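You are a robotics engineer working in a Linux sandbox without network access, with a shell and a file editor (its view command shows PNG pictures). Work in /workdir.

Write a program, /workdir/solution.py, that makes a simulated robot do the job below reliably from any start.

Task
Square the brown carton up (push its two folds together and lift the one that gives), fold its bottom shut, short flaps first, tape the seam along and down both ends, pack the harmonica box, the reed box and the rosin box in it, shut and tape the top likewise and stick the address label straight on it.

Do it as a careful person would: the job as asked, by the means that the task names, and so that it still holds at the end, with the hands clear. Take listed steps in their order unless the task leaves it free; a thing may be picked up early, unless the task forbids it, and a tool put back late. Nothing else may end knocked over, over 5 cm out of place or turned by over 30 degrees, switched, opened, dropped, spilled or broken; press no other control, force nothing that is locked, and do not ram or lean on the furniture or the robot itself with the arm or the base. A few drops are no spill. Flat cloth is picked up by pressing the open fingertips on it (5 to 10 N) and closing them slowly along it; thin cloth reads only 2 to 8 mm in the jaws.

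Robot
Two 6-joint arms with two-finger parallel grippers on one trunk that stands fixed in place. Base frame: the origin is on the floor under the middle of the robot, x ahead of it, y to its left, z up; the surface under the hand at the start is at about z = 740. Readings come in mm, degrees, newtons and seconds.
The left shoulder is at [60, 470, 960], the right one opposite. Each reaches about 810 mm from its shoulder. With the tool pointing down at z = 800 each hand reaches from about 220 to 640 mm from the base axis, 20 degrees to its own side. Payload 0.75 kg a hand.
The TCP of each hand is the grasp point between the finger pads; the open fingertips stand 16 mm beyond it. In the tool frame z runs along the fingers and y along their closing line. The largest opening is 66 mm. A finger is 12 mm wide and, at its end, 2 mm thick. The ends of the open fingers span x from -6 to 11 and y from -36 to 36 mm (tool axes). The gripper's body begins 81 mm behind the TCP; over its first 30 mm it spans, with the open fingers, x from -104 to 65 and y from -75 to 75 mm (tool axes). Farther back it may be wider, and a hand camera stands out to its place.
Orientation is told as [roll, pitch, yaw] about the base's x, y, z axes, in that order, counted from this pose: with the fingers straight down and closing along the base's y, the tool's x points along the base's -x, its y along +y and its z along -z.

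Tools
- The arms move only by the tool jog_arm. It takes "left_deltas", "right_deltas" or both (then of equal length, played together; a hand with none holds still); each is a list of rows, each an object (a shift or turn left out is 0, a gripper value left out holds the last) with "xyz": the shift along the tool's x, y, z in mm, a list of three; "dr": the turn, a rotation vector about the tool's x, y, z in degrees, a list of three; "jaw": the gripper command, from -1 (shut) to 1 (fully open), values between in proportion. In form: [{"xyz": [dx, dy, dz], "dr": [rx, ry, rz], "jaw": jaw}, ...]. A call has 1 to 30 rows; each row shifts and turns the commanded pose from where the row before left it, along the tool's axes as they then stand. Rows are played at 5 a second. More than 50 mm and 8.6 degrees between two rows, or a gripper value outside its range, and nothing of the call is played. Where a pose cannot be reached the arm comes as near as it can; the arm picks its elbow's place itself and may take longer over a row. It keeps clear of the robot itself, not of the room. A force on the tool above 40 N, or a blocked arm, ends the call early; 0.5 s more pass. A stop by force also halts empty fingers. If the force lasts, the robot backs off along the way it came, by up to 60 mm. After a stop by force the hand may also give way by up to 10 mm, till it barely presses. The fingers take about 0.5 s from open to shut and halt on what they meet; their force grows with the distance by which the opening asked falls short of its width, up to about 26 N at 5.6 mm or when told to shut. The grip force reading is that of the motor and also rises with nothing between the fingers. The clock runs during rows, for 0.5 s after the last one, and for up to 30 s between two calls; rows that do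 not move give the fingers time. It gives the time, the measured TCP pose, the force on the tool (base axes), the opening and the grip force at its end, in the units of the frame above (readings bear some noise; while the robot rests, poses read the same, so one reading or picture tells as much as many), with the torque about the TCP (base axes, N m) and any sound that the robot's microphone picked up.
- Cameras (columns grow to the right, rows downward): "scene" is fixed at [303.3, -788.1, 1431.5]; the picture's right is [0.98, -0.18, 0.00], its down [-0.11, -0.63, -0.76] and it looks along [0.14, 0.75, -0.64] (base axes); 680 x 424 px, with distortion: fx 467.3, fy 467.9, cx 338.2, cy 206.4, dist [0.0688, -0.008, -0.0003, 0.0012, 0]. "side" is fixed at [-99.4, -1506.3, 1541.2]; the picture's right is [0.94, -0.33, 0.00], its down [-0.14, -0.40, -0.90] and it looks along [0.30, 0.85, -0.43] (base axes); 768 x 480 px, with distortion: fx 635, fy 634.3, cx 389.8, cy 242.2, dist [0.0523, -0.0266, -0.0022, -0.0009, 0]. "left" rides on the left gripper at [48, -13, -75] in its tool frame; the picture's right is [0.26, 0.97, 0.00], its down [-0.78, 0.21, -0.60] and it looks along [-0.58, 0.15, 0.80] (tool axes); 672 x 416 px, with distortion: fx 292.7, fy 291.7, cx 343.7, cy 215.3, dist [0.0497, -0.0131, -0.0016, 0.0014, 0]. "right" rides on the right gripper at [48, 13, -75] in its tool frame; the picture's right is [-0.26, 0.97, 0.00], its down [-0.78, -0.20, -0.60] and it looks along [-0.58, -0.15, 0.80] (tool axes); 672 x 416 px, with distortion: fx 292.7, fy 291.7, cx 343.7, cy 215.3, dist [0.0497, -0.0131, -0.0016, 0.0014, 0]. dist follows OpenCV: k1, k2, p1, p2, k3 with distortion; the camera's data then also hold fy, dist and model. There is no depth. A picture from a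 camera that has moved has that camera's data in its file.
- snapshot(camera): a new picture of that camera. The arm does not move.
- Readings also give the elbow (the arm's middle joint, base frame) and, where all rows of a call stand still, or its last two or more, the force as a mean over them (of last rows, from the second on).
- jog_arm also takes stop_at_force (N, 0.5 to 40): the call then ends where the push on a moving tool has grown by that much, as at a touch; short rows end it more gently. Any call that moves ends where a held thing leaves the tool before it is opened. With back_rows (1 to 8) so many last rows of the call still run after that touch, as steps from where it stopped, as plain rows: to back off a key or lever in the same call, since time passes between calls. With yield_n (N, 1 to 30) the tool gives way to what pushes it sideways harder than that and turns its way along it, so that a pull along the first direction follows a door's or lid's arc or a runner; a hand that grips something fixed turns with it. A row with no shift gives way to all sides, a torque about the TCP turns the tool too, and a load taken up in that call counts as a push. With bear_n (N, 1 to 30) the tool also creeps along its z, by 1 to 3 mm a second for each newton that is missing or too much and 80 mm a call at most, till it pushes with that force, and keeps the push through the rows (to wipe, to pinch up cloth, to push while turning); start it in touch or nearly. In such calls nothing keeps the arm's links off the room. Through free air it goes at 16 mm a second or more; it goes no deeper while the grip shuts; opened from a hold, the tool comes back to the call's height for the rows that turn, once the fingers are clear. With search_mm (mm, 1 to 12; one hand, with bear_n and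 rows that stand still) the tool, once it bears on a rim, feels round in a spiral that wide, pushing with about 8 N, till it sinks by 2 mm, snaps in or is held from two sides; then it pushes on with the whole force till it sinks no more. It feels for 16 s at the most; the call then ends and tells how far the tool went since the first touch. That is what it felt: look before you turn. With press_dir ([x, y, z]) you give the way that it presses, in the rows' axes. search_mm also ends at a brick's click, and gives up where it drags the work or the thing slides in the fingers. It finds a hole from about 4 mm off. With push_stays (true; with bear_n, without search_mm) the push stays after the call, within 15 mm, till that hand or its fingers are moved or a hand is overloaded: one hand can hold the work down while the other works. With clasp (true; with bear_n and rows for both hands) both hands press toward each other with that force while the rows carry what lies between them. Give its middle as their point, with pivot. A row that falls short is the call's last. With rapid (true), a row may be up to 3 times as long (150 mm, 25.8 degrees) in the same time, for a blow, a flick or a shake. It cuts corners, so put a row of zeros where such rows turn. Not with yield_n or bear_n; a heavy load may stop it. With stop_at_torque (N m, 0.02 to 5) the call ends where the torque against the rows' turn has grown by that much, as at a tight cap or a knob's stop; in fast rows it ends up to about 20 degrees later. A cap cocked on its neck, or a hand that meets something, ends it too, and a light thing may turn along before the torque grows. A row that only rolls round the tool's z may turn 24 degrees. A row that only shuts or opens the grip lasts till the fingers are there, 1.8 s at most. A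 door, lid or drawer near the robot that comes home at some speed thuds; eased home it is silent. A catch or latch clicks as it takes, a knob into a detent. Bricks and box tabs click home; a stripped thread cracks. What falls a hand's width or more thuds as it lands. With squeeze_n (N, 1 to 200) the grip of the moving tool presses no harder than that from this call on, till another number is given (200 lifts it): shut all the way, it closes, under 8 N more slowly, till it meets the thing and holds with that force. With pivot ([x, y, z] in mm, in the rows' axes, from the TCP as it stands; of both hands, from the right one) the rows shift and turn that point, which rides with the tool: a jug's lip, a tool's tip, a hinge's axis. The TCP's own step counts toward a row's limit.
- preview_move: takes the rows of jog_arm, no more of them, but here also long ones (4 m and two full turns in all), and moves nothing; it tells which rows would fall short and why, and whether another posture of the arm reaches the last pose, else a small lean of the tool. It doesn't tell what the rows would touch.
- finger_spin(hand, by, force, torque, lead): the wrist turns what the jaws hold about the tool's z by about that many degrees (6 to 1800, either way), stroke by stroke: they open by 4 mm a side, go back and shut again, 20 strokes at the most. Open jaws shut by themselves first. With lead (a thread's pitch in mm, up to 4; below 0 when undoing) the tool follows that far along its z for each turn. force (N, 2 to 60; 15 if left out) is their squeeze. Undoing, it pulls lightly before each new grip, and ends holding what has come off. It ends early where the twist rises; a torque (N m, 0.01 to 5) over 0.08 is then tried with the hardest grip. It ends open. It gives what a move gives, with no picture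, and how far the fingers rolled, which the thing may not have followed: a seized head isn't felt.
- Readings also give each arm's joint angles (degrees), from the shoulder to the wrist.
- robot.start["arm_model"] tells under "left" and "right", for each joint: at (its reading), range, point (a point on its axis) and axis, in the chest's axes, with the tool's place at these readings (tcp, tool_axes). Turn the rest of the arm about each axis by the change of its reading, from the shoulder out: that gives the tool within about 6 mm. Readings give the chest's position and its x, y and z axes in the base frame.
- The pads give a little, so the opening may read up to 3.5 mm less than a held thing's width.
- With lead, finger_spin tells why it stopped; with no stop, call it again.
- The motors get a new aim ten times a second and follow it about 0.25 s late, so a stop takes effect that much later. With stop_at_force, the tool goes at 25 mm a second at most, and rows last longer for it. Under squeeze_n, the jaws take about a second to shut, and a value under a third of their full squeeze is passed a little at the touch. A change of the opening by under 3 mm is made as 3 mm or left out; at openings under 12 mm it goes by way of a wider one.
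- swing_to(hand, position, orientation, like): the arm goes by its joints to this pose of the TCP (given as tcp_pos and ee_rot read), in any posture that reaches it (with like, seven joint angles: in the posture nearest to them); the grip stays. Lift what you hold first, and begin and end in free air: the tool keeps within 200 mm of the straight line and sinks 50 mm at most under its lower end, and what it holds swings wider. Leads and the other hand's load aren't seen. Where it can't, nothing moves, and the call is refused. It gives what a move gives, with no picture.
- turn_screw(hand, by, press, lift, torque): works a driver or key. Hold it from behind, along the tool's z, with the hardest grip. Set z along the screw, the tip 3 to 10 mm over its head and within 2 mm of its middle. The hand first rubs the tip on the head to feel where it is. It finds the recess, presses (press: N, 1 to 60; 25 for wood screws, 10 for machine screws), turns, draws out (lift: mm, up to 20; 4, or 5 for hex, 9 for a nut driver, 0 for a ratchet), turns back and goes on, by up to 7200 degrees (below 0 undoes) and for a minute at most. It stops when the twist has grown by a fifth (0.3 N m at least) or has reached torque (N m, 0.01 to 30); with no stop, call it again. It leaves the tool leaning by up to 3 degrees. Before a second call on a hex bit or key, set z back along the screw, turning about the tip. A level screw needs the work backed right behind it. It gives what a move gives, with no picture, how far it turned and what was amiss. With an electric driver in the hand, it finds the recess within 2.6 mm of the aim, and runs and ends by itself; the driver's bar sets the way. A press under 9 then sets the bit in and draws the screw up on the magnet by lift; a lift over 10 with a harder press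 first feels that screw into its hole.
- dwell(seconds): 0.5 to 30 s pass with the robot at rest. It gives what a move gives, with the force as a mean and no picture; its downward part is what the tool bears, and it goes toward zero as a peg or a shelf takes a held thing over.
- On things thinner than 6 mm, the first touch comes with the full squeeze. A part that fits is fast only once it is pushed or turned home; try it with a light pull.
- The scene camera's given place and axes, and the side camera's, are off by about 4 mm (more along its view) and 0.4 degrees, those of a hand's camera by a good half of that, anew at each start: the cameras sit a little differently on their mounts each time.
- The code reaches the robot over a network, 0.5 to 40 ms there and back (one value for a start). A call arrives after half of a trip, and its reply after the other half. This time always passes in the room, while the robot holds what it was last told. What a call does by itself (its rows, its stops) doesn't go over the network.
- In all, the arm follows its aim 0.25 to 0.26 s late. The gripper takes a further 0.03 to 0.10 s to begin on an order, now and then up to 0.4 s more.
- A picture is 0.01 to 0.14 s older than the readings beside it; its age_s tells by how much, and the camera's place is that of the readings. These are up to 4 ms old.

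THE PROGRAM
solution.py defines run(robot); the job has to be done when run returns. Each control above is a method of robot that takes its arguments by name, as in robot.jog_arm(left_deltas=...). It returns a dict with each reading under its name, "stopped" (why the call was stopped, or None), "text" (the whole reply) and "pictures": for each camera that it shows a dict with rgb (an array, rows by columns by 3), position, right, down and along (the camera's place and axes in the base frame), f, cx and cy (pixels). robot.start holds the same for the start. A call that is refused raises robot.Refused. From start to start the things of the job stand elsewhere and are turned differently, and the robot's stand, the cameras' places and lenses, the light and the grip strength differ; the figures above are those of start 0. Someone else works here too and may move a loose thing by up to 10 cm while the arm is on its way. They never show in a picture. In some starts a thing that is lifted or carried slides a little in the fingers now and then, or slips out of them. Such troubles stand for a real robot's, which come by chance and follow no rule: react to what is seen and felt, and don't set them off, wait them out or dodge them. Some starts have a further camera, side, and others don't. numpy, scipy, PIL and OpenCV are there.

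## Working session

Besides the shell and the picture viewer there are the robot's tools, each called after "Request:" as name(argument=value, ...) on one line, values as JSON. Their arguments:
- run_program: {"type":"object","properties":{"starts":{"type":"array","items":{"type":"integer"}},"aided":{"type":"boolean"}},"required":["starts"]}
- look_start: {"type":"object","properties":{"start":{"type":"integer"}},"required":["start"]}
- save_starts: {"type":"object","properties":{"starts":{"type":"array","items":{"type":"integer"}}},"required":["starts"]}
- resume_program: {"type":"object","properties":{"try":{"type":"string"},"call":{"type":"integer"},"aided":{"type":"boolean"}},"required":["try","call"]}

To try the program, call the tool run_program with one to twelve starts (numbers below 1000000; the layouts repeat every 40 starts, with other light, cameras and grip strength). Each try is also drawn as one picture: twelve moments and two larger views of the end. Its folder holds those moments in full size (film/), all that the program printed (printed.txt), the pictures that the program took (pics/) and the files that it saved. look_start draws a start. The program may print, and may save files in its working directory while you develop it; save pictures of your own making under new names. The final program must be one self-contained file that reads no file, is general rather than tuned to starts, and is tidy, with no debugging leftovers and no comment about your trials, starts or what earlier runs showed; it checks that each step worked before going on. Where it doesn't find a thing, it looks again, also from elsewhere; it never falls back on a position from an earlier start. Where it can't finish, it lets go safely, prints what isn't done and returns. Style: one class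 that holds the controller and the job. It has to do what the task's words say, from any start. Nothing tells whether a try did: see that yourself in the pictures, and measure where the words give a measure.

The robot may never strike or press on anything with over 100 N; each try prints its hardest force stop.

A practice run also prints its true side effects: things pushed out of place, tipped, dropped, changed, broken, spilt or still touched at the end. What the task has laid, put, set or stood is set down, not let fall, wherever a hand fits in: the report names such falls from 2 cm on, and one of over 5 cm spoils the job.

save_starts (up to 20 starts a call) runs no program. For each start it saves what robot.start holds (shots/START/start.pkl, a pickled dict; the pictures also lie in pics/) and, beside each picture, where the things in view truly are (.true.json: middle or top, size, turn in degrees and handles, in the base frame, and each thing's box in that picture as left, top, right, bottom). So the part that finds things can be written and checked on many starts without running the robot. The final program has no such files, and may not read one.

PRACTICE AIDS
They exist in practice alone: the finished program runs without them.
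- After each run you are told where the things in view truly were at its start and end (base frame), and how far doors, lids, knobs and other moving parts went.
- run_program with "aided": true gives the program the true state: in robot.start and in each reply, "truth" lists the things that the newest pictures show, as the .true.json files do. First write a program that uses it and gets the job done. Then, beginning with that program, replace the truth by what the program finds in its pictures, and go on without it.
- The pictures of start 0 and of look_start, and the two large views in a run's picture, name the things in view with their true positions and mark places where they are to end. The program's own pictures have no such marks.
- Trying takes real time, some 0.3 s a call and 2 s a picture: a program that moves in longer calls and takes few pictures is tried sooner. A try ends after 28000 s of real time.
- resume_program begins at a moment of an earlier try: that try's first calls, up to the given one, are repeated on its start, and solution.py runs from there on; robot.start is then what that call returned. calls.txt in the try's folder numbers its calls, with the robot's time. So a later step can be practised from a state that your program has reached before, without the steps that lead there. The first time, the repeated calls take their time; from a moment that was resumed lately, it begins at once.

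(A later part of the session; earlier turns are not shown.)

```bash
cd /workdir; cat work/src/70_tape*; 
```

```text
    # ---- Taping

    def take_gun(self, grasp):
        """Takes the gun, which lies on its side, by its handle."""
        self.handled, gun = "gun", self.things["gun"].frame
        self.grip({RIGHT: OPENING})
        self.ready_one(RIGHT, lambda: [shifted(placed(gun, grasp), up * UP) for up in (80, 0)], ignore=("gun",), gap=50)
        self.go(RIGHT, shifted(placed(self.confirm("gun", RIGHT), grasp), 35 * UP))
        gun = self.confirm("gun", RIGHT)
        tool = placed(gun, grasp)
        self.grip({RIGHT: 50})
        self.go(RIGHT, tool, step=8)
        self.settle({RIGHT: tool})
        self.grip({RIGHT: 0}, squeeze_n=200)
        self.take(RIGHT, "gun", 23, seen_from(gun, self.pose(RIGHT)), GUN, 4.5)
        self.go(RIGHT, shifted(tool, 30 * UP), shifted(tool, 110 * UP), step=8)
        self.show("lifted", ("scene",))

    def put_back(self, hand, place=None):
        """Lays what a hand holds where it was taken from, or at place; or as near to this as it can."""
        def way(x, about):
            frame = placed(shifted(place or self.things[self.holds[hand]].frame, (x, 0, 0)), level(0, 0, 0, about))
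            return [shifted(frame, up * UP) for up in (90, 45, 0)]

        def reached(route):
            return self.best_score(hand, lambda: [placed(pose, self.grasp[hand]) for pose in route[:2]]) > 0

        route = next(filter(reached, itertools.starmap(way, itertools.product((0, 12, -12, 30, 60), (0, 8, -8)))), way(0, 0))
        self.ready_one(hand, lambda: [placed(pose, self.grasp[hand]) for pose in route[:2]])
        self.set_down(hand, route, min(self.gap(hand) + 28, OPENING))

    def move_gun(self, place):
        self.take_gun(self.moving_grasp(self.things["gun"].frame, place) or MOVING_GRASPS[0])
        self.put_back(RIGHT, place)
        self.confirm("gun", RIGHT)

    def steady(self, top):
        """Presses the shut left fingertips on the far flap, so that the carton stays in place. Gives the pose above that spot."""
        def way(*hold):
            return [placed(top, tip_at((-10, 60 + height / 2, 2 + height), lean(*hold))) for height in (40, 0)]

        self.grip({LEFT: 0})
        (above, on), _ = self.ready_one(LEFT, way, itertools.product((-45, -60, -75), (50, 60), (0, 180)), ignore=("carton",))
        self.go(LEFT, on, pressing(LEFT, on, -12 * UP), step=6)
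        return above

    def tape(self):
        """Holds the flaps shut with the left hand, and tapes up the right end, along the seam and down the left end."""
        top = self.hold_shut()
        self.take_gun(TAPING_GRASP)
        score, path = self.rate(RIGHT, [pose for stretch in taping(top, self.grasp[RIGHT]) for pose in stretch], ("carton",))
        self.note("taping score", score)
        if score < 0:
            raise RuntimeError("the gun doesn't reach along the seam")
        self.travel(RIGHT, path[0])
        for force in (5, 6.5, 8):
            # The gun's weight swivels it between the pads, by four fifths of what the pictures make of it.
            grasp = between(self.grasp[RIGHT], self.in_hand(RIGHT, (5, 1, 5, 1, 6, 1)), 6)[4]
            start, first, second, cut = taping(self.glance("carton"), grasp, force)
            if not self.chain({RIGHT: start + first + second + cut}, self.aimed, 20, 5):
                raise RuntimeError("the gun doesn't reach along the seam")
            self.go(RIGHT, start[0])
            self.settle({RIGHT: start[0]})
            self.heard = []
            self.go(RIGHT, *start[1:3], step=5, hold=2)
            self.show("on"); self.roller(top, grasp)
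            self.go(RIGHT, start[3], step=6, hold=1)
            if "rip" in self.heard:
                break
            self.note("NO RIP")
            self.go(RIGHT, shifted(start[3], 30 * top[1][:, 0]), start[0], step=8)
        else:
            raise RuntimeError("the tape doesn't stick")
        self.go(RIGHT, *first, step=6)
        self.show("half"); self.roller(top, grasp)
        self.go(LEFT, shifted(self.pose(LEFT), 15 * UP), placed(top, tip_at((-130, 30, 60), lean(-10, 45, 0))), step=10)
        above = self.steady(top)
        self.go(RIGHT, *second, step=6)
        self.show("second"); self.roller(top, grasp)
        self.go(RIGHT, *cut, step=10)
        self.go(LEFT, above, step=10)
        self.put_back(RIGHT)
        self.review()
        self.check_tape()

    def check_tape(self):
        """Looks along the seam from both ends. Raises unless the flaps are shut and the tape runs down both ends."""
        carton = self.things["carton"]
        if min(carton.extras) < 75:
            raise RuntimeError("the flaps have sprung open")
        for hand in HANDS:
            end, azimuth = SIDE[hand], yaw_of(carton.frame) + 90 + 90 * SIDE[hand]
            view = self.look(hand, carton.frame[0] + carton.frame[1] @ (end * 70, 0, 0),
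                             [(azimuth + by, tilt, 300) for by in (0, -25, 25, -45, 45) for tilt in (40, 55)])
            for xs, zs in ((np.arange(10, 115, 5), (2,)), ((LENGTH,), np.arange(-32, -7, 4))):
                on, beside = (self.brownness(view, carried(carton.frame, lattice(end * vec(*xs), ys, zs))) for ys in ((-8, 8), (-55, 55)))
                self.note("tape", hand, np.percentile(on, (20, 50)) * 100, np.percentile(beside, (50, 90)) * 100)
                if np.percentile(on, 20) < np.median(beside) + 0.05:
                    raise RuntimeError(f"the tape is missing at the {hand} end")

    def brownness(self, view, balls):
        """How deep the colour is at these points: the tape's is deeper than the card's."""
        colours = sample(view.balanced, project(view, self.eye(view), balls[:, :3])[None])[0]
        return 1 - colours[:, 2] / (colours[:, 0] + 0.01)
```

```bash
cd /workdir; cat work/src/00_head* work/src/10_geom*
```

```text
"""Squares a flat carton, tapes its bottom, packs three boxes, tapes its top and labels it."""
import contextlib
import itertools
import math
import re
from types import SimpleNamespace

import cv2
import numpy as np
from scipy.sparse.csgraph import dijkstra
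from scipy.spatial.transform import Rotation

JOB = ("square the carton", "fold the short bottom flaps", "tape the bottom", "turn the carton over", "pack the reed box",
       "pack the harmonica box", "pack the rosin box", "fold the short top flaps", "tape the top", "lay the label on",
       "press the label down")
# Lengths are in mm, angles in degrees. A pose is a pair (position, axes as columns).
TABLE = 740.0
LEFT, RIGHT = HANDS = ("left", "right")
SIDE, OTHER = {LEFT: -1, RIGHT: 1}, {LEFT: RIGHT, RIGHT: LEFT}
SHOULDER = {LEFT: np.array([60.0, 470, 960]), RIGHT: np.array([60.0, -470, 960])}
UPPER_ARM, FOREARM, HAND, ELBOW_OFFSET = 305.9, 300.0, 199.8, 11.31
LIMITS = np.array([[-175.0, 175], [-104, 70], [2, 178], [-175, 175], [-105, 126], [-175, 175]])
FRICTION_LAG = np.array([0.27, 0.5, 0.48, 0.15, 0.15, 0.33])
SOFTNESS = np.array([0.8, 0.32, 0.31, 0.7, 0.4, 2.5])  # degrees that a joint gives for each N m
FLANGE = np.array([[0.0, 0, 1], [0, 1, 0], [-1, 0, 0]])
DOWN = np.diag([-1.0, 1, -1])
UP = np.array([0.0, 0, 1])
ORIGIN = np.zeros(3), np.eye(3)
OPENING = 66.0
# Half sizes of the squared carton: along its seam, across it, up its walls and up to the edges of its open flaps.
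LENGTH, BREADTH, WALL, TALL = 123.5, 88.5, 50.5, 137.0
UPRIGHT = 102.5  # the height of its walls' tops when it stands on its shut bottom
LABEL_PLACE = 40  # how far from the seam the label's middle is to lie
ITEMS = {"reed box": (85, 52, 26), "harmonica box": (115, 40, 30), "rosin box": (55, 45, 28)}
ITEM_COLOURS = {"reed box": "yellow", "harmonica box": "red", "rosin box": "green"}
# The tape gun in its own frame, x from its handle to its nose: its roller's middle, and all of it as balls.
ROLLER = np.array([141.5, -49.5, 0])
GUN = np.array([(x, -16.5, 0, 19) for x in (-140, -110, -80)] + [(38, 9.5, 0, 58), (100, -30, 0, 32), (141.5, -49.5, 0, 27)])
GUN_BOXES = (((-84, -16.5, -7), (138, 24, 44)), ((38, 9.5, 0), (104, 104, 54)), ((118, -28, 0), (72, 68, 58)))
FEEDER_BOXES = (((27, 0, -38), (122, 122, 76)), ((-44, 0, 0), (28, 78, 4)))  # in the label's frame
# Colours, after division by the table's: the direction and the length of (red - green, green - blue).
HUES = {"brown": (50, 0.3), "red": (8, 0.65), "yellow": (76, 0.75), "green": (142, 0.42), "blue": (237, 0.43)}
CELL = 6
GRID = np.stack(np.meshgrid(np.arange(100.0, 860, CELL), np.arange(-800.0, 560, CELL), indexing="ij"), axis=2)
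# How far an arm's joints and shoulder may be off their readings, and the places and axes of fixed and hand cameras.
ARM_SPREAD = np.array([0.8, 0.3, 0.35, 2.5, 1.5, 2.6, 4, 1.2, 1.6])
SKEW_SPREAD = np.array([[4, 4, 8, 0.4, 0.4, 0.4], [1.6, 1.6, 3.5, 0.2, 0.2, 0.15]])
# Joint angles: at rest, and those from which the hand cameras survey the table with the wrists turned in many ways.
REST = np.array([0.0, -30, 115, 0, 70, 0])
SURVEY = {LEFT: ((72, 18, 71, -38, 67, -122), (71, 30, 49, -51, 104, -137), (51, 20, 97, 98, 28, 14), (37, 46, 42, 42, 90, -33),
                 (13, 21, 92, 84, 62, 101), (-7, 8, 88, 51, 99, 29), (-6, -16, 116, 42, 56, 131)),
          RIGHT: ((67, 34, 58, -24, 101, 100), (76, 7, 104, -54, 86, -85), (56, -5, 140, -74, 62, -67), (-18, 12, 130, 71, 88, -11),
                  (-48, -1, 97, 53, 90, 103), (-57, -27, 134, 56, 61, 91), (-35, -23, 108, -1, 77, -139))}


def vec(*values):
    return np.array(values, float)


def unit(v):
    return np.asarray(v, float) / np.linalg.norm(v)


def sin(angle):
    return math.sin(math.radians(angle))


def cos(angle):
    return math.cos(math.radians(angle))


def wrap(angle, period=360):
    return (angle + period / 2) % period - period / 2


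def heading(v):
    return math.degrees(math.atan2(v[1], v[0]))


def rx(a):
    return np.array([[1, 0, 0], [0, cos(a), -sin(a)], [0, sin(a), cos(a)]])


def ry(a):
    return np.array([[cos(a), 0, sin(a)], [0, 1, 0], [-sin(a), 0, cos(a)]])


def rz(a):
    return np.array([[cos(a), -sin(a), 0], [sin(a), cos(a), 0], [0, 0, 1]])


def turn(rotvec):
    return cv2.Rodrigues(np.radians(np.asarray(rotvec, float)))[0]


def turn_between(a, b):
    """The rotation vector that takes axes a to axes b, told in a."""
    return np.degrees(Rotation.from_matrix(a.T @ b).as_rotvec())


def lean(azimuth, tilt, roll=0):
    """Tool axes that point down, leaned by tilt toward azimuth and rolled about the fingers."""
    return rz(azimuth) @ ry(-tilt) @ DOWN @ rz(roll)


def tip_at(point, axes):
    """The pose that puts the shut fingertips over a point, their lowest corner at its height."""
    low = min(axes[2] @ vec(x, y, 16) for x in (-5, 9) for y in (-2, 2))
    middle = axes @ vec(2, 0, 16)
    return np.asarray(point, float) - vec(middle[0], middle[1], low), axes


def touching(point, axes, toward):
    """The pose in which the shut fingertips, coming toward a face, meet it at a point."""
    corner = vec(2, 0, 16) + np.clip(5 * axes.T @ toward, -1, 1) * (7, 2, 0)
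    return point - axes @ corner, axes


def give(hand, q, force, point):
    """How far the soft joints turn under a force on a point of the tool."""
    (tcp, axes), elbow, wrist, joints = linkage(hand, q)
    levers = tcp + axes @ point - np.array([SHOULDER[hand]] * 2 + [elbow] + [wrist] * 3)
    return SOFTNESS * np.sum(np.cross(levers / 1000, force) * joints, axis=1)


def pressing(hand, pose, force, point=(0, 0, 16)):
    """The pose to aim at so that the soft arm, held at this pose, pushes with this force at a point of the tool."""
    for q in inverse(hand, pose):
        return forward(hand, q + give(hand, q, force, point))
    return pose


def shifted(pose, by):
    return pose[0] + by, pose[1]


def backed(pose, by):
    """The pose drawn back along the fingers."""
    return shifted(pose, -by * pose[1][:, 2])


def placed(frame, pose):
    """A pose that is told in a frame, in the frame's own terms."""
    return frame[0] + frame[1] @ pose[0], frame[1] @ pose[1]


def seen_from(frame, pose):
    """A pose as it is told in a frame."""
    return (pose[0] - frame[0]) @ frame[1], frame[1].T @ pose[1]


def camera_pose(picture):
    axes = np.column_stack([picture["right"], picture["down"], picture["along"]])
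    return vec(*picture["position"]), Rotation.from_matrix(axes).as_matrix()


def linkage(hand, q):
    """TCP pose, elbow, wrist and the axes of the six joints."""
    s = SIDE[hand]
    waist = rz(s * q[0])
    elbow = SHOULDER[hand] + UPPER_ARM * (waist @ ry(q[1] + ELBOW_OFFSET))[:, 2]
    fore = waist @ ry(q[1] + q[2] - 90)
    wrist = elbow + FOREARM * fore[:, 0]
    bent = fore @ rx(s * q[3]) @ ry(q[4])
    axes = bent @ rx(s * q[5]) @ FLANGE
    joints = [s * UP, waist[:, 1], waist[:, 1], s * fore[:, 0], bent[:, 1], s * bent[:, 0]]
    return (wrist + HAND * axes[:, 2], axes), elbow, wrist, joints


def forward(hand, q):
    return linkage(hand, q)[0]


def inverse(hand, pose):
    """The joint angles, within their limits, that reach a pose: none, one or two sets."""
    s = SIDE[hand]
    w = pose[0] - HAND * pose[1][:, 2] - SHOULDER[hand]
    reach, out = np.linalg.norm(w), math.hypot(w[0], w[1])
    if not 120 < reach < UPPER_ARM + FOREARM - 1:
        return []
    upper = math.degrees(math.atan2(out, w[2])
                         - math.acos((UPPER_ARM ** 2 + reach ** 2 - FOREARM ** 2) / (2 * UPPER_ARM * reach)))
    slope = math.degrees(math.atan2(UPPER_ARM * cos(upper) - w[2], out - UPPER_ARM * sin(upper)))
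    m = (rz(heading(w)) @ ry(slope)).T @ pose[1] @ FLANGE.T
    bend = math.degrees(math.acos(min(1, max(-1, m[0, 0]))))
    first, last = heading((-m[2, 0], m[1, 0])), heading((m[0, 2], m[0, 1]))
    arm = (s * heading(w), upper - ELBOW_OFFSET, slope + 90 - upper + ELBOW_OFFSET)
    both = (vec(*arm, s * first, bend, s * last), vec(*arm, s * wrap(first + 180), -bend, s * wrap(last + 180)))
    return [q for q in both if slack(q) >= 0]


def slack(q):
    """How far the joints are from their limits."""
    return min((q - LIMITS[:, 0]).min(), (LIMITS[:, 1] - q).min())


def legs(a, b):
    """The way between two sets of joint angles, split so that the forearm doesn't roll while the wrist is straight."""
    if a[4] * b[4] >= 0:
        return [(a, b)]
    straight = a + (b - a) * a[4] / (a[4] - b[4])
    first, last = (straight + (end - straight) * min(1, 12 / abs(end[4])) * (1, 1, 1, 0, 1, 1) for end in (a, b))
    return [(a, first), (first, last), (last, b)]


def strides(hand, a, b):
    """Joint angles from a to b in steps that fit a row."""
    tcps = np.array([forward(hand, q)[0] for q in np.linspace(a, b, 5)])
    d = np.abs(b - a)
    n = math.ceil(max(4 * np.linalg.norm(np.diff(tcps, axis=0), axis=1).max() / 35,
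                      (d[0] + abs((b - a)[1:3].sum()) + d[3:].sum()) / 8, d.max() / 7, 1))
    return list(np.linspace(a, b, n + 1)[1:])


def sag(hand, q):
    """How far the arm's own weight bends each of its soft joints."""
    (tcp, axes), elbow, wrist, joints = linkage(hand, q)
    mass = tcp - axes @ vec(30, 0, 100)
    arms = [(elbow + wrist + mass) / 3 - SHOULDER[hand], (wrist + mass) / 2 - elbow] + [mass - wrist] * 3
    levers = [(j[1] * a[0] - j[0] * a[1]) / 1000 for j, a in zip(joints[1:], arms)]
    return vec(0, *levers) * (0, 3.0, 2.1, 4.5, 2.2, 2.5)


def distance(a, b):
    """The least distance between two sets of balls (x, y, z, radius)."""
    return (np.linalg.norm(a[:, None, :3] - b[:, :3], axis=2) - a[:, 3:] - b[:, 3]).min()


def part(ways, first, last=None):
    return {hand: poses[first:last] for hand, poses in ways.items()}


def block(middle, size, yaw=0):
    """An obstacle, which is a list of upright boxes."""
    return [(vec(*middle), rz(yaw), vec(*size) / 2)]


def blocks(frame, *boxes):
    """An obstacle made of boxes (middle, size) that are told in a frame."""
    return [(frame[0] + frame[1] @ middle, frame[1], vec(*size) / 2) for middle, size in boxes]


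def room_between(balls, boxes):
    """The least distance between balls (x, y, z, radius) and boxes."""
    if not boxes:
        return math.inf
    middles, axes, halves = (np.array(parts) for parts in zip(*boxes))
    out = np.abs((balls[:, :3] - middles[:, None]) @ axes) - halves[:, None]
    return (np.linalg.norm(np.maximum(out, 0), axis=2) + np.minimum(out.max(axis=2), 0) - balls[:, 3]).min()


def carried(frame, balls):
    """Balls that are told in a frame, in the frame's own terms."""
    return np.column_stack([frame[0] + balls[:, :3] @ frame[1].T, balls[:, 3]])


def level(x, y, z, yaw):
    return vec(x, y, z), rz(yaw)


def yaw_of(frame):
    return heading(frame[1][:, 0])


def between(start, end, count):
    """So many frames from start to end, both included."""
    return [(start[0] + share * (end[0] - start[0]), start[1] @ turn(share * turn_between(start[1], end[1])))
            for share in np.linspace(0, 1, count)]


def apart(a, b):
    """How far two frames are from each other on the table, and by how much they are turned."""
    return vec(np.linalg.norm((a[0] - b[0])[:2]), abs(wrap(yaw_of(a) - yaw_of(b))))


def lattice(xs, ys, zs, radius=4):
    return np.array([(*p, radius) for p in itertools.product(xs, ys, zs)], float)


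def rim_of(length, breadth, heights):
    """Points round a rectangle of these half sizes, as balls."""
    xs, ys = (np.linspace(-half, half, int(half / 14) + 2) for half in (length, breadth))
    return np.vstack([lattice(xs, ys[[0, -1]], heights, 0), lattice(xs[[0, -1]], ys, heights, 0)])


# The gripper as balls (x, y, z, radius) in the tool frame.
GRIPPER = np.vstack([
    lattice((-16, 16), np.linspace(-72, 72, 7), (-77, -96)), lattice((-113, -88, -64), (-20, 20), (-97, -134)),
    lattice((48, 62), (-28, 0, 28), (-74, -89)), lattice((-24, 26), (-26, 26), (-48,)),
    lattice((-8,), (0,), (-112,), 34), lattice((0,), (0,), (-145, -175, -205), 37)])
FINGER = np.array([(2, 1, 10, 6), (2, 5, -6, 11), (2, 11, -26, 17)], float)
```

```bash
cd /workdir; cat work/src/11_moves* work/src/20_ctl*
```

```text
# The right hand's poses in the gun's frame.
TAPING_GRASP = vec(-38, -16.5, -3), lean(0, 40, 180)
MOVING_GRASPS = [(vec(-38, -16.5, -3), lean(0, tilt, roll)) for tilt, roll in ((33, 0), (45, 180), (20, 0), (45, 0), (33, 180))]


def taping(top, grasp, force=5):
    """The right hand's poses for a strip of tape: up the right end, to the seam's middle, on down the left end, and for
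    the cut. Each is told by the roller's x along the seam and z over the flaps, the gun's pitch and the push."""
    def rolling(x, z, pitch, along=0, down=0):
        axes = ry(pitch) @ rx(90)
        pose = placed(placed(top, (vec(x, 0, z) - axes @ ROLLER, axes)), grasp)
        return pressing(RIGHT, pose, top[1] @ vec(along, 0, -down), (ROLLER - grasp[0]) @ grasp[1])

    end = LENGTH + 11  # the pushes on the ends aim deeper, as the gun gives in the fingers
    stretches = ([(end + 30, -47, 88), (end, -47, 88), (end - 4, -47, 88, -force), (end - 4, -5, 88, -force)],
                 [(end, 4, 86, -2.5), (end - 7, 15, 84), (LENGTH - 12, 14, 80, 0, 3), (LENGTH - 25, 14, 80, 0, 7), (5, 14, 80, 0, 7)],
                 [(20 - LENGTH, 14, 66, 0, 7), (-LENGTH - 4, 13, 56, 0, 3), (-end - 9, 6, 45), (-end - 7, -6, 36),
                  (9 - end, -10, 31, force + 0.5), (9 - end, -48, 31, force + 0.5)],
                 [(-end - 2, -48, 48), (-end - 10, -48, 66), (-end - 60, -40, 70), (-end - 60, 50, 70)])
    return [[rolling(*step) for step in steps] for steps in stretches]


# ---- The hands' poses for squaring, told from the flat carton's left fold: x along it, y away from the carton

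LEFT_FOLD = level(-205, 0, 0, 90)
TUBE = level(-85, 0, BREADTH, 0)  # the squared carton's middle, told from the flat one's
SHIFT = 45  # how far the opening carton is slid to the right, away from the left hand


def stop(roll, push=0.35, slid=0, back=0, up=0):
    """The left fingertips on the table against the left fold."""
    return tip_at((-14 * push, 2 - 10 * push - slid + back, up - 4), lean(-85, 33 + slid / 3.5, roll))


def poke(angle, push, back=0, up=0):
    """The right fingertips' corner against the right fold, which is raised by angle."""
    tool = lean(np.interp(angle, (10, 45), (65, 80)), np.interp(angle, (10, 50), (40, 45)))
    return tip_at((-6 * push, -240 - 171 * cos(angle) + 26 * push * cos(angle / 2) - back,
                   171 * sin(angle) - 26 * push * sin(angle / 2) + up - 0.5), tool)


def fork(roll, angle, slid=0, push=0.35, back=0, up=0):
    """The open right fingers astride the raised fold."""
    tool = lean(90, 18, roll)
    lower = vec(0, -240 - slid - 170 * cos(angle) - 3 * sin(angle) + 20 * cos(max(angle, 72)) / sin(max(angle, 72)),
                170 * sin(angle) - 14)
    upright = np.interp(angle, (70, 82), (0, 1))
    press = (1 - upright) * 26 * push * vec(-0.2, cos(angle / 2), -0.35 * sin(angle / 2)) + upright * vec(0, 1, -7)
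    return lower + press + vec(0, 33 * cos(18) - back, 33 * sin(18) + up) - tool @ vec(2, 0, 16), tool


def stopping(roll):
    return [stop(roll, 0, 0, 12, 40), stop(roll, 0, 0, 12, 4), stop(roll, 0, SHIFT, 0, 4)]


def poking():
    return [poke(0, 0, 12, 70), poke(0, 0, 10), poke(30, 0), poke(65, 0)]


def forking(roll, angle=14):
    return [fork(roll, angle, 0, 0, 30, 70), fork(roll, angle, 0, 0, 25, 8), fork(roll, 45), fork(roll, 70),
            fork(roll, 70, SHIFT), fork(roll, 100, SHIFT), fork(roll, 138, SHIFT)]


def drag_holds(*tilts):
    """The pads grip the better, the more steeply the fingers stand."""
    return list(itertools.product(tilts, (0, 90, -90, 180)))


# ---- The left hand's poses on the carton's flaps, and either hand's on the label

def on_tube(box, along, tilt, roll, back=0):
    """Pinching a long flap of the open tube by its free edge; box is the tube's middle, with z toward that end."""
    tool = lean(0, tilt, roll)
    flap = placed(box, (vec(0, BREADTH - 2, WALL), rx(-8)))
    return placed(flap, (vec(along, 0, TALL - WALL - 11) - back * tool[:, 2], tool))


TUBE_HOLDS = [(*spot, roll) for spot in ((-55, 50), (-70, 40), (-70, 30), (-85, 50)) for roll in (0, 180)]


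def on_flap(top, side, angle, tilt, roll, back=0):
    """Pinching the near (-1) or the far (1) long flap, which is turned in by angle: by its left edge, or steeply from above."""
    flap = placed(top, (vec(0, side * (BREADTH - 1.75), 0), rx(side * angle)))
    if tilt < 55:
        return placed(flap, backed((vec(-70, 0, 74), lean(0, tilt, roll)), back))
    return placed(flap, (vec(-LENGTH + 14 - back, 0, 64), lean(0, tilt, roll)))


def on_label(label, pinch, tilt, back=0, up=0):
    """Pinching the label: pinch is the fingertips' x and y on it, the way that they point, and the hand's roll."""
    x, y, azimuth, roll = pinch
    tool = lean(azimuth, tilt, roll)
    return placed(label, (vec(x, y, up) - back * rz(azimuth)[:, 0] - tool @ vec(2, 0, 16), tool))


def pinch_of(grasp):
    """The pinch by which a hand holds the label, from its pose in the label's frame."""
    return *(grasp[0] + grasp[1] @ (2, 0, 16))[:2], heading(grasp[1][:, 2]), math.copysign(90, grasp[1][2, 1])


def peeling(label, pinch, tilt):
    return [on_label(label, pinch, tilt, *step) for step in ((34, 25), (24, 0), (0, 0), (0, 30), (24, 100))]


def label_place(top, hand, side):
    return placed(top, level(0, LABEL_PLACE * side, 0, 90 + 90 * SIDE[hand]))


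def laying(label, pinch):
    return [on_label(label, pinch, 60, *step) for step in ((0, 120), (0, 100), (0, 12), (0, 8), (40, 8), (70, 90))]


def pinning(label, *hold):
    """The other hand's shut fingertips over and on the label's free end."""
    return [placed(label, tip_at((25, 0, height), lean(*hold))) for height in (52, 2)]


PINNING_HOLDS = list(itertools.product((180, 135, -135, 90, -90), (35, 50), (0, 90, -90, 180)))


class Packer:
    """Drives the two arms, finds the things in the pictures and does the job."""

    def __init__(self, robot):
        self.robot = robot
        self.last = dict(robot.start)
        self.random = np.random.default_rng(0)
        self.offset = {h: np.zeros(6) for h in HANDS}  # true joint angles minus read ones
        self.shift = {h: np.zeros(3) for h in HANDS}  # the shoulder's true place minus its given one
        self.bias = {h: np.zeros(6) for h in HANDS}  # where the joints rest beyond what sag() tells
        self.play = {h: np.zeros(6) for h in HANDS}  # the way each joint last moved
        self.burden = {h: (0, np.zeros(3)) for h in HANDS}  # the weight that a hand carries, and its middle
        self.aimed = {h: self.joints(h) for h in HANDS}
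        self.command = {h: forward(h, self.drive(h, self.aimed[h], 0)) for h in HANDS}
        self.anchored = {h: False for h in HANDS}  # whether the robot is known to hold self.command
        self.load = {h: np.zeros((0, 4)) for h in HANDS}  # what a hand carries, as balls
        self.mount = {h: seen_from(self.pose(h), camera_pose(robot.start["pictures"][h])) for h in HANDS}
        self.skew = {camera: np.zeros(6) for camera in robot.start["pictures"]}  # how each camera is off its given pose
        self.grey = {}  # the table's colour in each camera
        self.things = {}
        self.hoped = []  # how the carton may be after the step in hand
        self.done = set()  # the steps that have been taken
        self.holds = {h: None for h in HANDS}  # the name of what a hand carries
        self.grasp = {}  # a hand's pose in the frame of what it carries
        self.handled = None  # the name of the loose thing that the step in hand is about
        self.heard = []  # the sounds so far
        self.home = None  # where the gun belongs
        self.edge, self.end = None, None  # the x of the table's near edge, and the y of its left end
        self.room = {"table": block((500, 0, TABLE - 200), (2000, 3000, 400)),
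                     "shelf": block((-100, 0, 690), (566, 1300, 288)),
                     "wall": block((500, 900, 1000), (3000, 500, 2000))}

    # ---- Moving the arms

    def call(self, name, **arguments):
        reply = getattr(self.robot, name)(**arguments)
        self.last.update(reply)
        self.heard += " ".join(re.findall("heard: (.*)", reply["text"])).replace(",", " ").split()
        return reply

    def joints(self, hand):
        return np.delete(vec(*self.last[hand + "_joint angles"]), 2) + self.offset[hand]

    def pose(self, hand):
        """Where the tool is: its reading, corrected by what the pictures have told of the arm."""
        q = self.joints(hand)
        (p0, axes0), (p1, axes1) = forward(hand, q - self.offset[hand]), shifted(forward(hand, q), self.shift[hand])
        roll, pitch, yaw = self.last[hand + "_ee_rot"]
        return self.last[hand + "_tcp_pos"] + p1 - p0, axes1 @ axes0.T @ rz(yaw) @ ry(pitch) @ rx(roll) @ DOWN

    def goal(self, hand):
        return shifted(forward(hand, self.aimed[hand]), self.shift[hand])

    def postures(self, hand, pose):
        return inverse(hand, shifted(pose, -self.shift[hand]))

    def miss(self, hand):
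        """How far something keeps the tool from its goal."""
        return self.pose(hand)[0] - self.goal(hand)[0]

    def gap(self, hand):
        return self.last[hand + "_finger_gap"]

    def drive(self, hand, q, play):
        """The joint command under which the arm comes to rest at q."""
        weight, middle = self.burden[hand]
        return (q - self.offset[hand] - self.bias[hand] - sag(hand, q) + FRICTION_LAG * play
                + give(hand, q, weight * UP, middle))

    def play_joints(self, paths, hold=0, **options):
        """Plays equally long lists of joint angles, one a hand."""
        paths = {h: list(qs) + [qs[-1]] * hold for h, qs in paths.items()}
        for first in range(0, len(next(iter(paths.values()))), 30):
            rows = {hand: [] for hand in paths}
            for hand, qs in paths.items():
                for q in qs[first:first + 30]:
                    self.play[hand] = np.clip(self.play[hand] + (q - self.aimed[hand]) * 4, -1, 1)
                    (p0, axes0), (p1, axes1) = self.command[hand], forward(hand, self.drive(hand, q, self.play[hand]))
                    rows[hand].append({"xyz": (axes0.T @ (p1 - p0)).tolist(), "dr": turn_between(axes0, axes1).tolist()})
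                    self.command[hand], self.aimed[hand] = (p1, axes1), q
            self.jog(rows, **options)

    def jog(self, rows, **options):
        """Plays rows, a list a hand. Raises if the robot stops them."""
        try:
            stopped = self.call("jog_arm", **{hand + "_deltas": rows[hand] for hand in rows}, **options)["stopped"]
        except self.robot.Refused as refusal:
            stopped = str(refusal)
        if stopped:
            for hand in rows:
                self.aimed[hand], self.play[hand], self.anchored[hand] = self.joints(hand), np.zeros(6), False
                self.command[hand] = forward(hand, self.drive(hand, self.aimed[hand], 0))
            raise RuntimeError("a move was stopped: " + stopped)

    def chain(self, ways, begin, step, angle):
        """Joint angles, a list a hand, from begin along lists of poses in straight lines and small steps. Also gives
        the places of the poses in these lists. None where a pose can't be reached without a jump."""
        paths, marks = {h: [begin[h]] for h in ways}, [0]
        for k in range(len(next(iter(ways.values())))):
            starts = {h: forward(h, paths[h][-1]) for h in ways}
            moves = {h: (ways[h][k][0] - self.shift[h] - p, turn_between(axes, ways[h][k][1])) for h, (p, axes) in starts.items()}
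            full = 1 / math.ceil(max(max(np.linalg.norm(d) / step, np.linalg.norm(w) / angle, 1) - 1e-6
                                     for d, w in moves.values()))
            done, stride = 0, full
            while done < 1 - 1e-6:
                share, found = min(done + stride, 1), {}
                for h, (p, axes) in starts.items():
                    pose = p + share * moves[h][0], axes @ turn(share * moves[h][1])
                    found[h] = next((q for q in inverse(h, pose) if np.abs(q - paths[h][-1]).max() < 2 * angle + 4), None)
                if any(q is None for q in found.values()):
                    stride /= 2
                    if stride < full / 10:
                        return None
                    continue
                done, stride = share, min(2 * stride, full)
                for h in ways:
                    paths[h].append(found[h])
            marks.append(len(paths[h]) - 1)
        return paths, marks

    def follow(self, ways, step=20, angle=5, **options):
        """Takes one hand or both along lists of poses in straight lines."""
        found = self.chain(ways, self.aimed, step, angle)
        if not found:
            raise RuntimeError("a pose is out of reach")
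        if len(found[1]) > 1:
            self.play_joints({h: path[1:] for h, path in found[0].items()}, **options)

    def go(self, hand, *poses, **options):
        self.follow({hand: poses}, **options)

    def nudge(self, hand, by, **options):
        self.go(hand, shifted(self.goal(hand), by), **options)

    def settle(self, poses, rounds=2, axes=(1, 1, 1)):
        """Brings the tools' points to those of these poses, along the base's axes named, by aiming beyond them."""
        for _ in range(rounds):
            lacks = {h: (pose[0] - self.pose(h)[0]) * axes for h, pose in poses.items()}
            if max(np.linalg.norm(lack) for lack in lacks.values()) < 1:
                break
            aims = {h: np.clip(self.goal(h)[0] + lacks[h], pose[0] - 20, pose[0] + 20) for h, pose in poses.items()}
            self.follow({h: [shifted(self.goal(h), (aims[h] - self.goal(h)[0]) * axes)] for h in poses}, step=6, hold=1)

    def grip(self, gaps, **options):
        """Sets the opening of one hand or both."""
        self.jog({hand: [{"jaw": 2 * gap / OPENING - 1}] * 3 for hand, gap in gaps.items()}, **options)

    def learn(self, hand):
        """In free air: takes what the arm is off its goal into the next commands."""
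        self.bias[hand] += 0.6 * np.clip(self.joints(hand) - self.aimed[hand], -3, 3)

    def swing(self, hand, target):
        """In free air: moves the arm by its joints, and so sets its command outright, which rows only add to."""
        q = self.drive(hand, target, self.play[hand])
        position, axes = forward(hand, q)
        angles = Rotation.from_matrix(axes @ DOWN.T).as_euler("xyz", degrees=True)
        try:
            reply = self.call("swing_to", hand=hand, position=position.tolist(), orientation=angles.tolist(),
                              like=np.insert(q, 2, 0).tolist())
        except self.robot.Refused as refusal:
            self.note("swing refused", refusal)
            return False
        self.aimed[hand], self.command[hand], self.anchored[hand] = target, (position, axes), not reply["stopped"]
        return True

    def adopt(self, hand):
        """Goes on from where the arm is, after it has failed to follow."""
        self.aimed[hand], self.play[hand], self.anchored[hand] = self.joints(hand), np.zeros(6), False
        if not self.swing(hand, self.aimed[hand]):
            raise RuntimeError(f"the {hand} arm doesn't follow")

    # ---- Keeping clear of things

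    def balls(self, hand, q, gap=None):
        """The arm and what it carries as balls (x, y, z, radius) in the base frame."""
        (tcp, axes), elbow, wrist, _ = linkage(hand, q)
        finger = FINGER + (0, (self.gap(hand) if gap is None else gap) / 2, 0, 0)
        tool = carried((tcp, axes), np.vstack([finger, finger * (1, -1, 1, 1), GRIPPER, self.load[hand]]))
        links = np.vstack([np.linspace(wrist, elbow, 7), np.linspace(elbow, SHOULDER[hand], 6)[1:]])
        return np.vstack([tool, np.column_stack([links, np.full(len(links), 45)])]) + (*self.shift[hand], 0)

    def clearance(self, hand, q, ignore=(), other=None, fingers=True, gap=None):
        """The least distance from the arm to the room, to its own upper part and to the other arm's balls."""
        balls = self.balls(hand, q, gap)[0 if fingers else 2 * len(FINGER):]
        column = [(*SHOULDER[h][:2], z, 85) for h in HANDS for z in (860, 930)]
        return min(room_between(balls, self.obstacles(*ignore)), distance(balls[:-12], np.vstack([balls[-5:], column])) - 10,
                   math.inf if other is None else distance(balls, other) - 10)

    def obstacles(self, *ignore):
        return [box for name, boxes in self.room.items() if name not in ignore for box in boxes]

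    def other_arm(self, hand):
        return self.balls(OTHER[hand], self.aimed[OTHER[hand]])

    def route(self, hand, target):
        """The legs, as pairs of joint angles, of a way through free air to target."""
        start, other = self.aimed[hand], self.other_arm(hand)
        ends = [(forward(hand, q)[0], self.clearance(hand, q, other=other) - 3) for q in (start, target)]

        def clear(q):
            tcp = forward(hand, q)[0]
            need = min([30] + [room + 0.15 * np.linalg.norm(tcp - place) for place, room in ends])
            return self.clearance(hand, q, other=other) >= need

        def free(a, b):
            path = [q for leg in legs(a, b) for q in strides(hand, *leg)]
            return all(clear(q) for q in path[3::4]) and all(clear(q) for q in path)

        def exits(q):
            poses = [shifted(backed(forward(hand, q), back), rise * UP) for back, rise in ((0, 60), (50, 30), (0, 150), (80, 100))]
            return ([c for pose in poses for c in inverse(hand, pose) if np.abs(c - q).max() < 60]
                    + [vec(q[0], -15, 110, *q[3:]), vec(15, -25, 115, *q[3:])])

        nodes, fresh, known = [start, target], exits(start) + exits(target), {}
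        for spread in np.linspace(1, 3, 6):
            nodes += [q for q in fresh if slack(q) > 5 and abs(q[4]) > 14 and clear(q)]
            costs = np.array([[20 + np.abs((b - a) * (2, 2, 1.5, 1, 1, 0.7)).max() + 60 * (a[4] * b[4] < 0) for b in nodes]
                              for a in nodes])
            while True:
                for edge, fine in known.items():
                    costs[edge] *= fine
                before = dijkstra(costs, indices=0, return_predecessors=True)[1]
                if before[1] < 0:
                    break
                edges = [(before[1], 1)]
                while edges[0][0]:
                    edges.insert(0, (before[edges[0][0]], edges[0][0]))
                for i, j in edges:
                    if (i, j) not in known:
                        known[i, j] = known[j, i] = free(nodes[i], nodes[j])
                    if not known[i, j]:
                        break
                else:
                    return [leg for i, j in edges for leg in legs(nodes[i], nodes[j])]
            fresh = [start + self.random.random() * (target - start) + vec(0, -12, -8, 0, 0, 0)
                     + spread * self.random.normal(0, (12, 12, 12, 25, 25, 25)) for _ in range(25)]
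        raise RuntimeError(f"the {hand} arm finds no free way")

    def travel(self, hand, target):
        """Takes the arm through free air to these joint angles."""
        for _ in range(3):
            for straightens, group in itertools.groupby(self.route(hand, target), lambda leg: leg[0][4] * leg[1][4] < 0):
                path = [q for leg in group for q in strides(hand, *leg)]
                if not (straightens and self.swing(hand, path[-1])):
                    self.play_joints({hand: path})
                if np.abs(self.joints(hand) - path[-1]).max() > 12:
                    self.note("astray", self.joints(hand), path[-1])
                    self.adopt(hand)
                    break
            else:
                if not self.anchored[hand]:
                    self.swing(hand, target)
                self.learn(hand)
                return
        raise RuntimeError(f"the {hand} arm doesn't get where it is sent")

    def rate(self, hand, poses, ignore=(), gap=None, other=None, absent=()):
        """The best way to hold the arm along poses, as a score and the joint angles at each; under 0 it won't do."""
        ways = [(-1000, [self.aimed[hand]])]
        for first in self.postures(hand, poses[0]) if all(self.postures(hand, pose) for pose in poses) else ():
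            found = self.chain({hand: poses[1:]}, {hand: first}, 60, 15)
            if not found:
                continue
            path = found[0][hand]
            score = min(min(slack(q) - 4, abs(q[4]) - 10, (q[2] - 26) * 0.7, 25) for q in path)
            if score > 0:
                room = min(self.clearance(hand, q, ignore, other, False, gap) for q in path)
                score = min(score, room - 3, self.clearance(hand, first, absent, other, True, gap) - 5)
            ways.append((score, [path[k] for k in found[1]]))
        return max(ways, key=lambda way: self.handiness(hand, *way))

    def handiness(self, hand, score, path):
        """A score, raised a little if the arm hasn't far to go."""
        return score + (score > 0) * 10 / (1 + np.abs(path[0] - self.aimed[hand]).max() / 100)

    def best_score(self, hand, way, options=((),), **checks):
        return max((self.rate(hand, way(*option), **checks)[0] for option in options), default=-1)

    def ready(self, way, options, common=((),), **checks):
        """Takes one arm or both to the beginning of those poses way(hand, *common option, *own option) that suit them
        best and keep them apart. Gives these poses and their options, by hands."""
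        def rated(hand, shared):
            other = self.other_arm(hand) if len(options) == 1 else None
            entries = [(*self.rate(hand, way(hand, *shared, *own), other=other, **checks), (*shared, *own)) for own in options[hand]]
            return [SimpleNamespace(hand=hand, score=self.handiness(hand, score, path), first=path[0], option=option,
                                    balls=[self.balls(hand, q) for q in path])
                    for score, path, option in sorted(entries, key=lambda entry: -self.handiness(hand, *entry[:2]))[:8] if score >= 0]

        def merit(plans):
            rooms = [distance(a, b) - 5 for a, b in zip(plans[0].balls, plans[1].balls)] if plans[1:] else []
            return min([plan.score for plan in plans] + rooms) + 0.01 * sum(plan.score for plan in plans)

        choices = [plans for shared in common for plans in itertools.product(*[rated(hand, shared) for hand in options])]
        plans = max(choices, key=merit, default=None)
        if plans is None or merit(plans) < 0:
            raise RuntimeError("there is no room or reach for the next move")
        self.note("chosen", *[(plan.hand, plan.option) for plan in plans], "score %.0f" % merit(plans))
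        if plans[1:] and self.clearance(plans[0].hand, plans[0].first, tuple(self.room), self.other_arm(plans[0].hand)) < 40:
            self.clear_for(plans[0].hand)
        for plan in plans:
            self.travel(plan.hand, plan.first)
        return {plan.hand: way(plan.hand, *plan.option) for plan in plans}, {plan.hand: plan.option for plan in plans}

    def ready_one(self, hand, way, options=((),), **checks):
        ways, chosen = self.ready(lambda _, *option: way(*option), {hand: list(options)}, **checks)
        return ways[hand], chosen[hand]

    def clear_for(self, hand):
        """Takes the other arm out of the way."""
        self.travel(OTHER[hand], REST)
```

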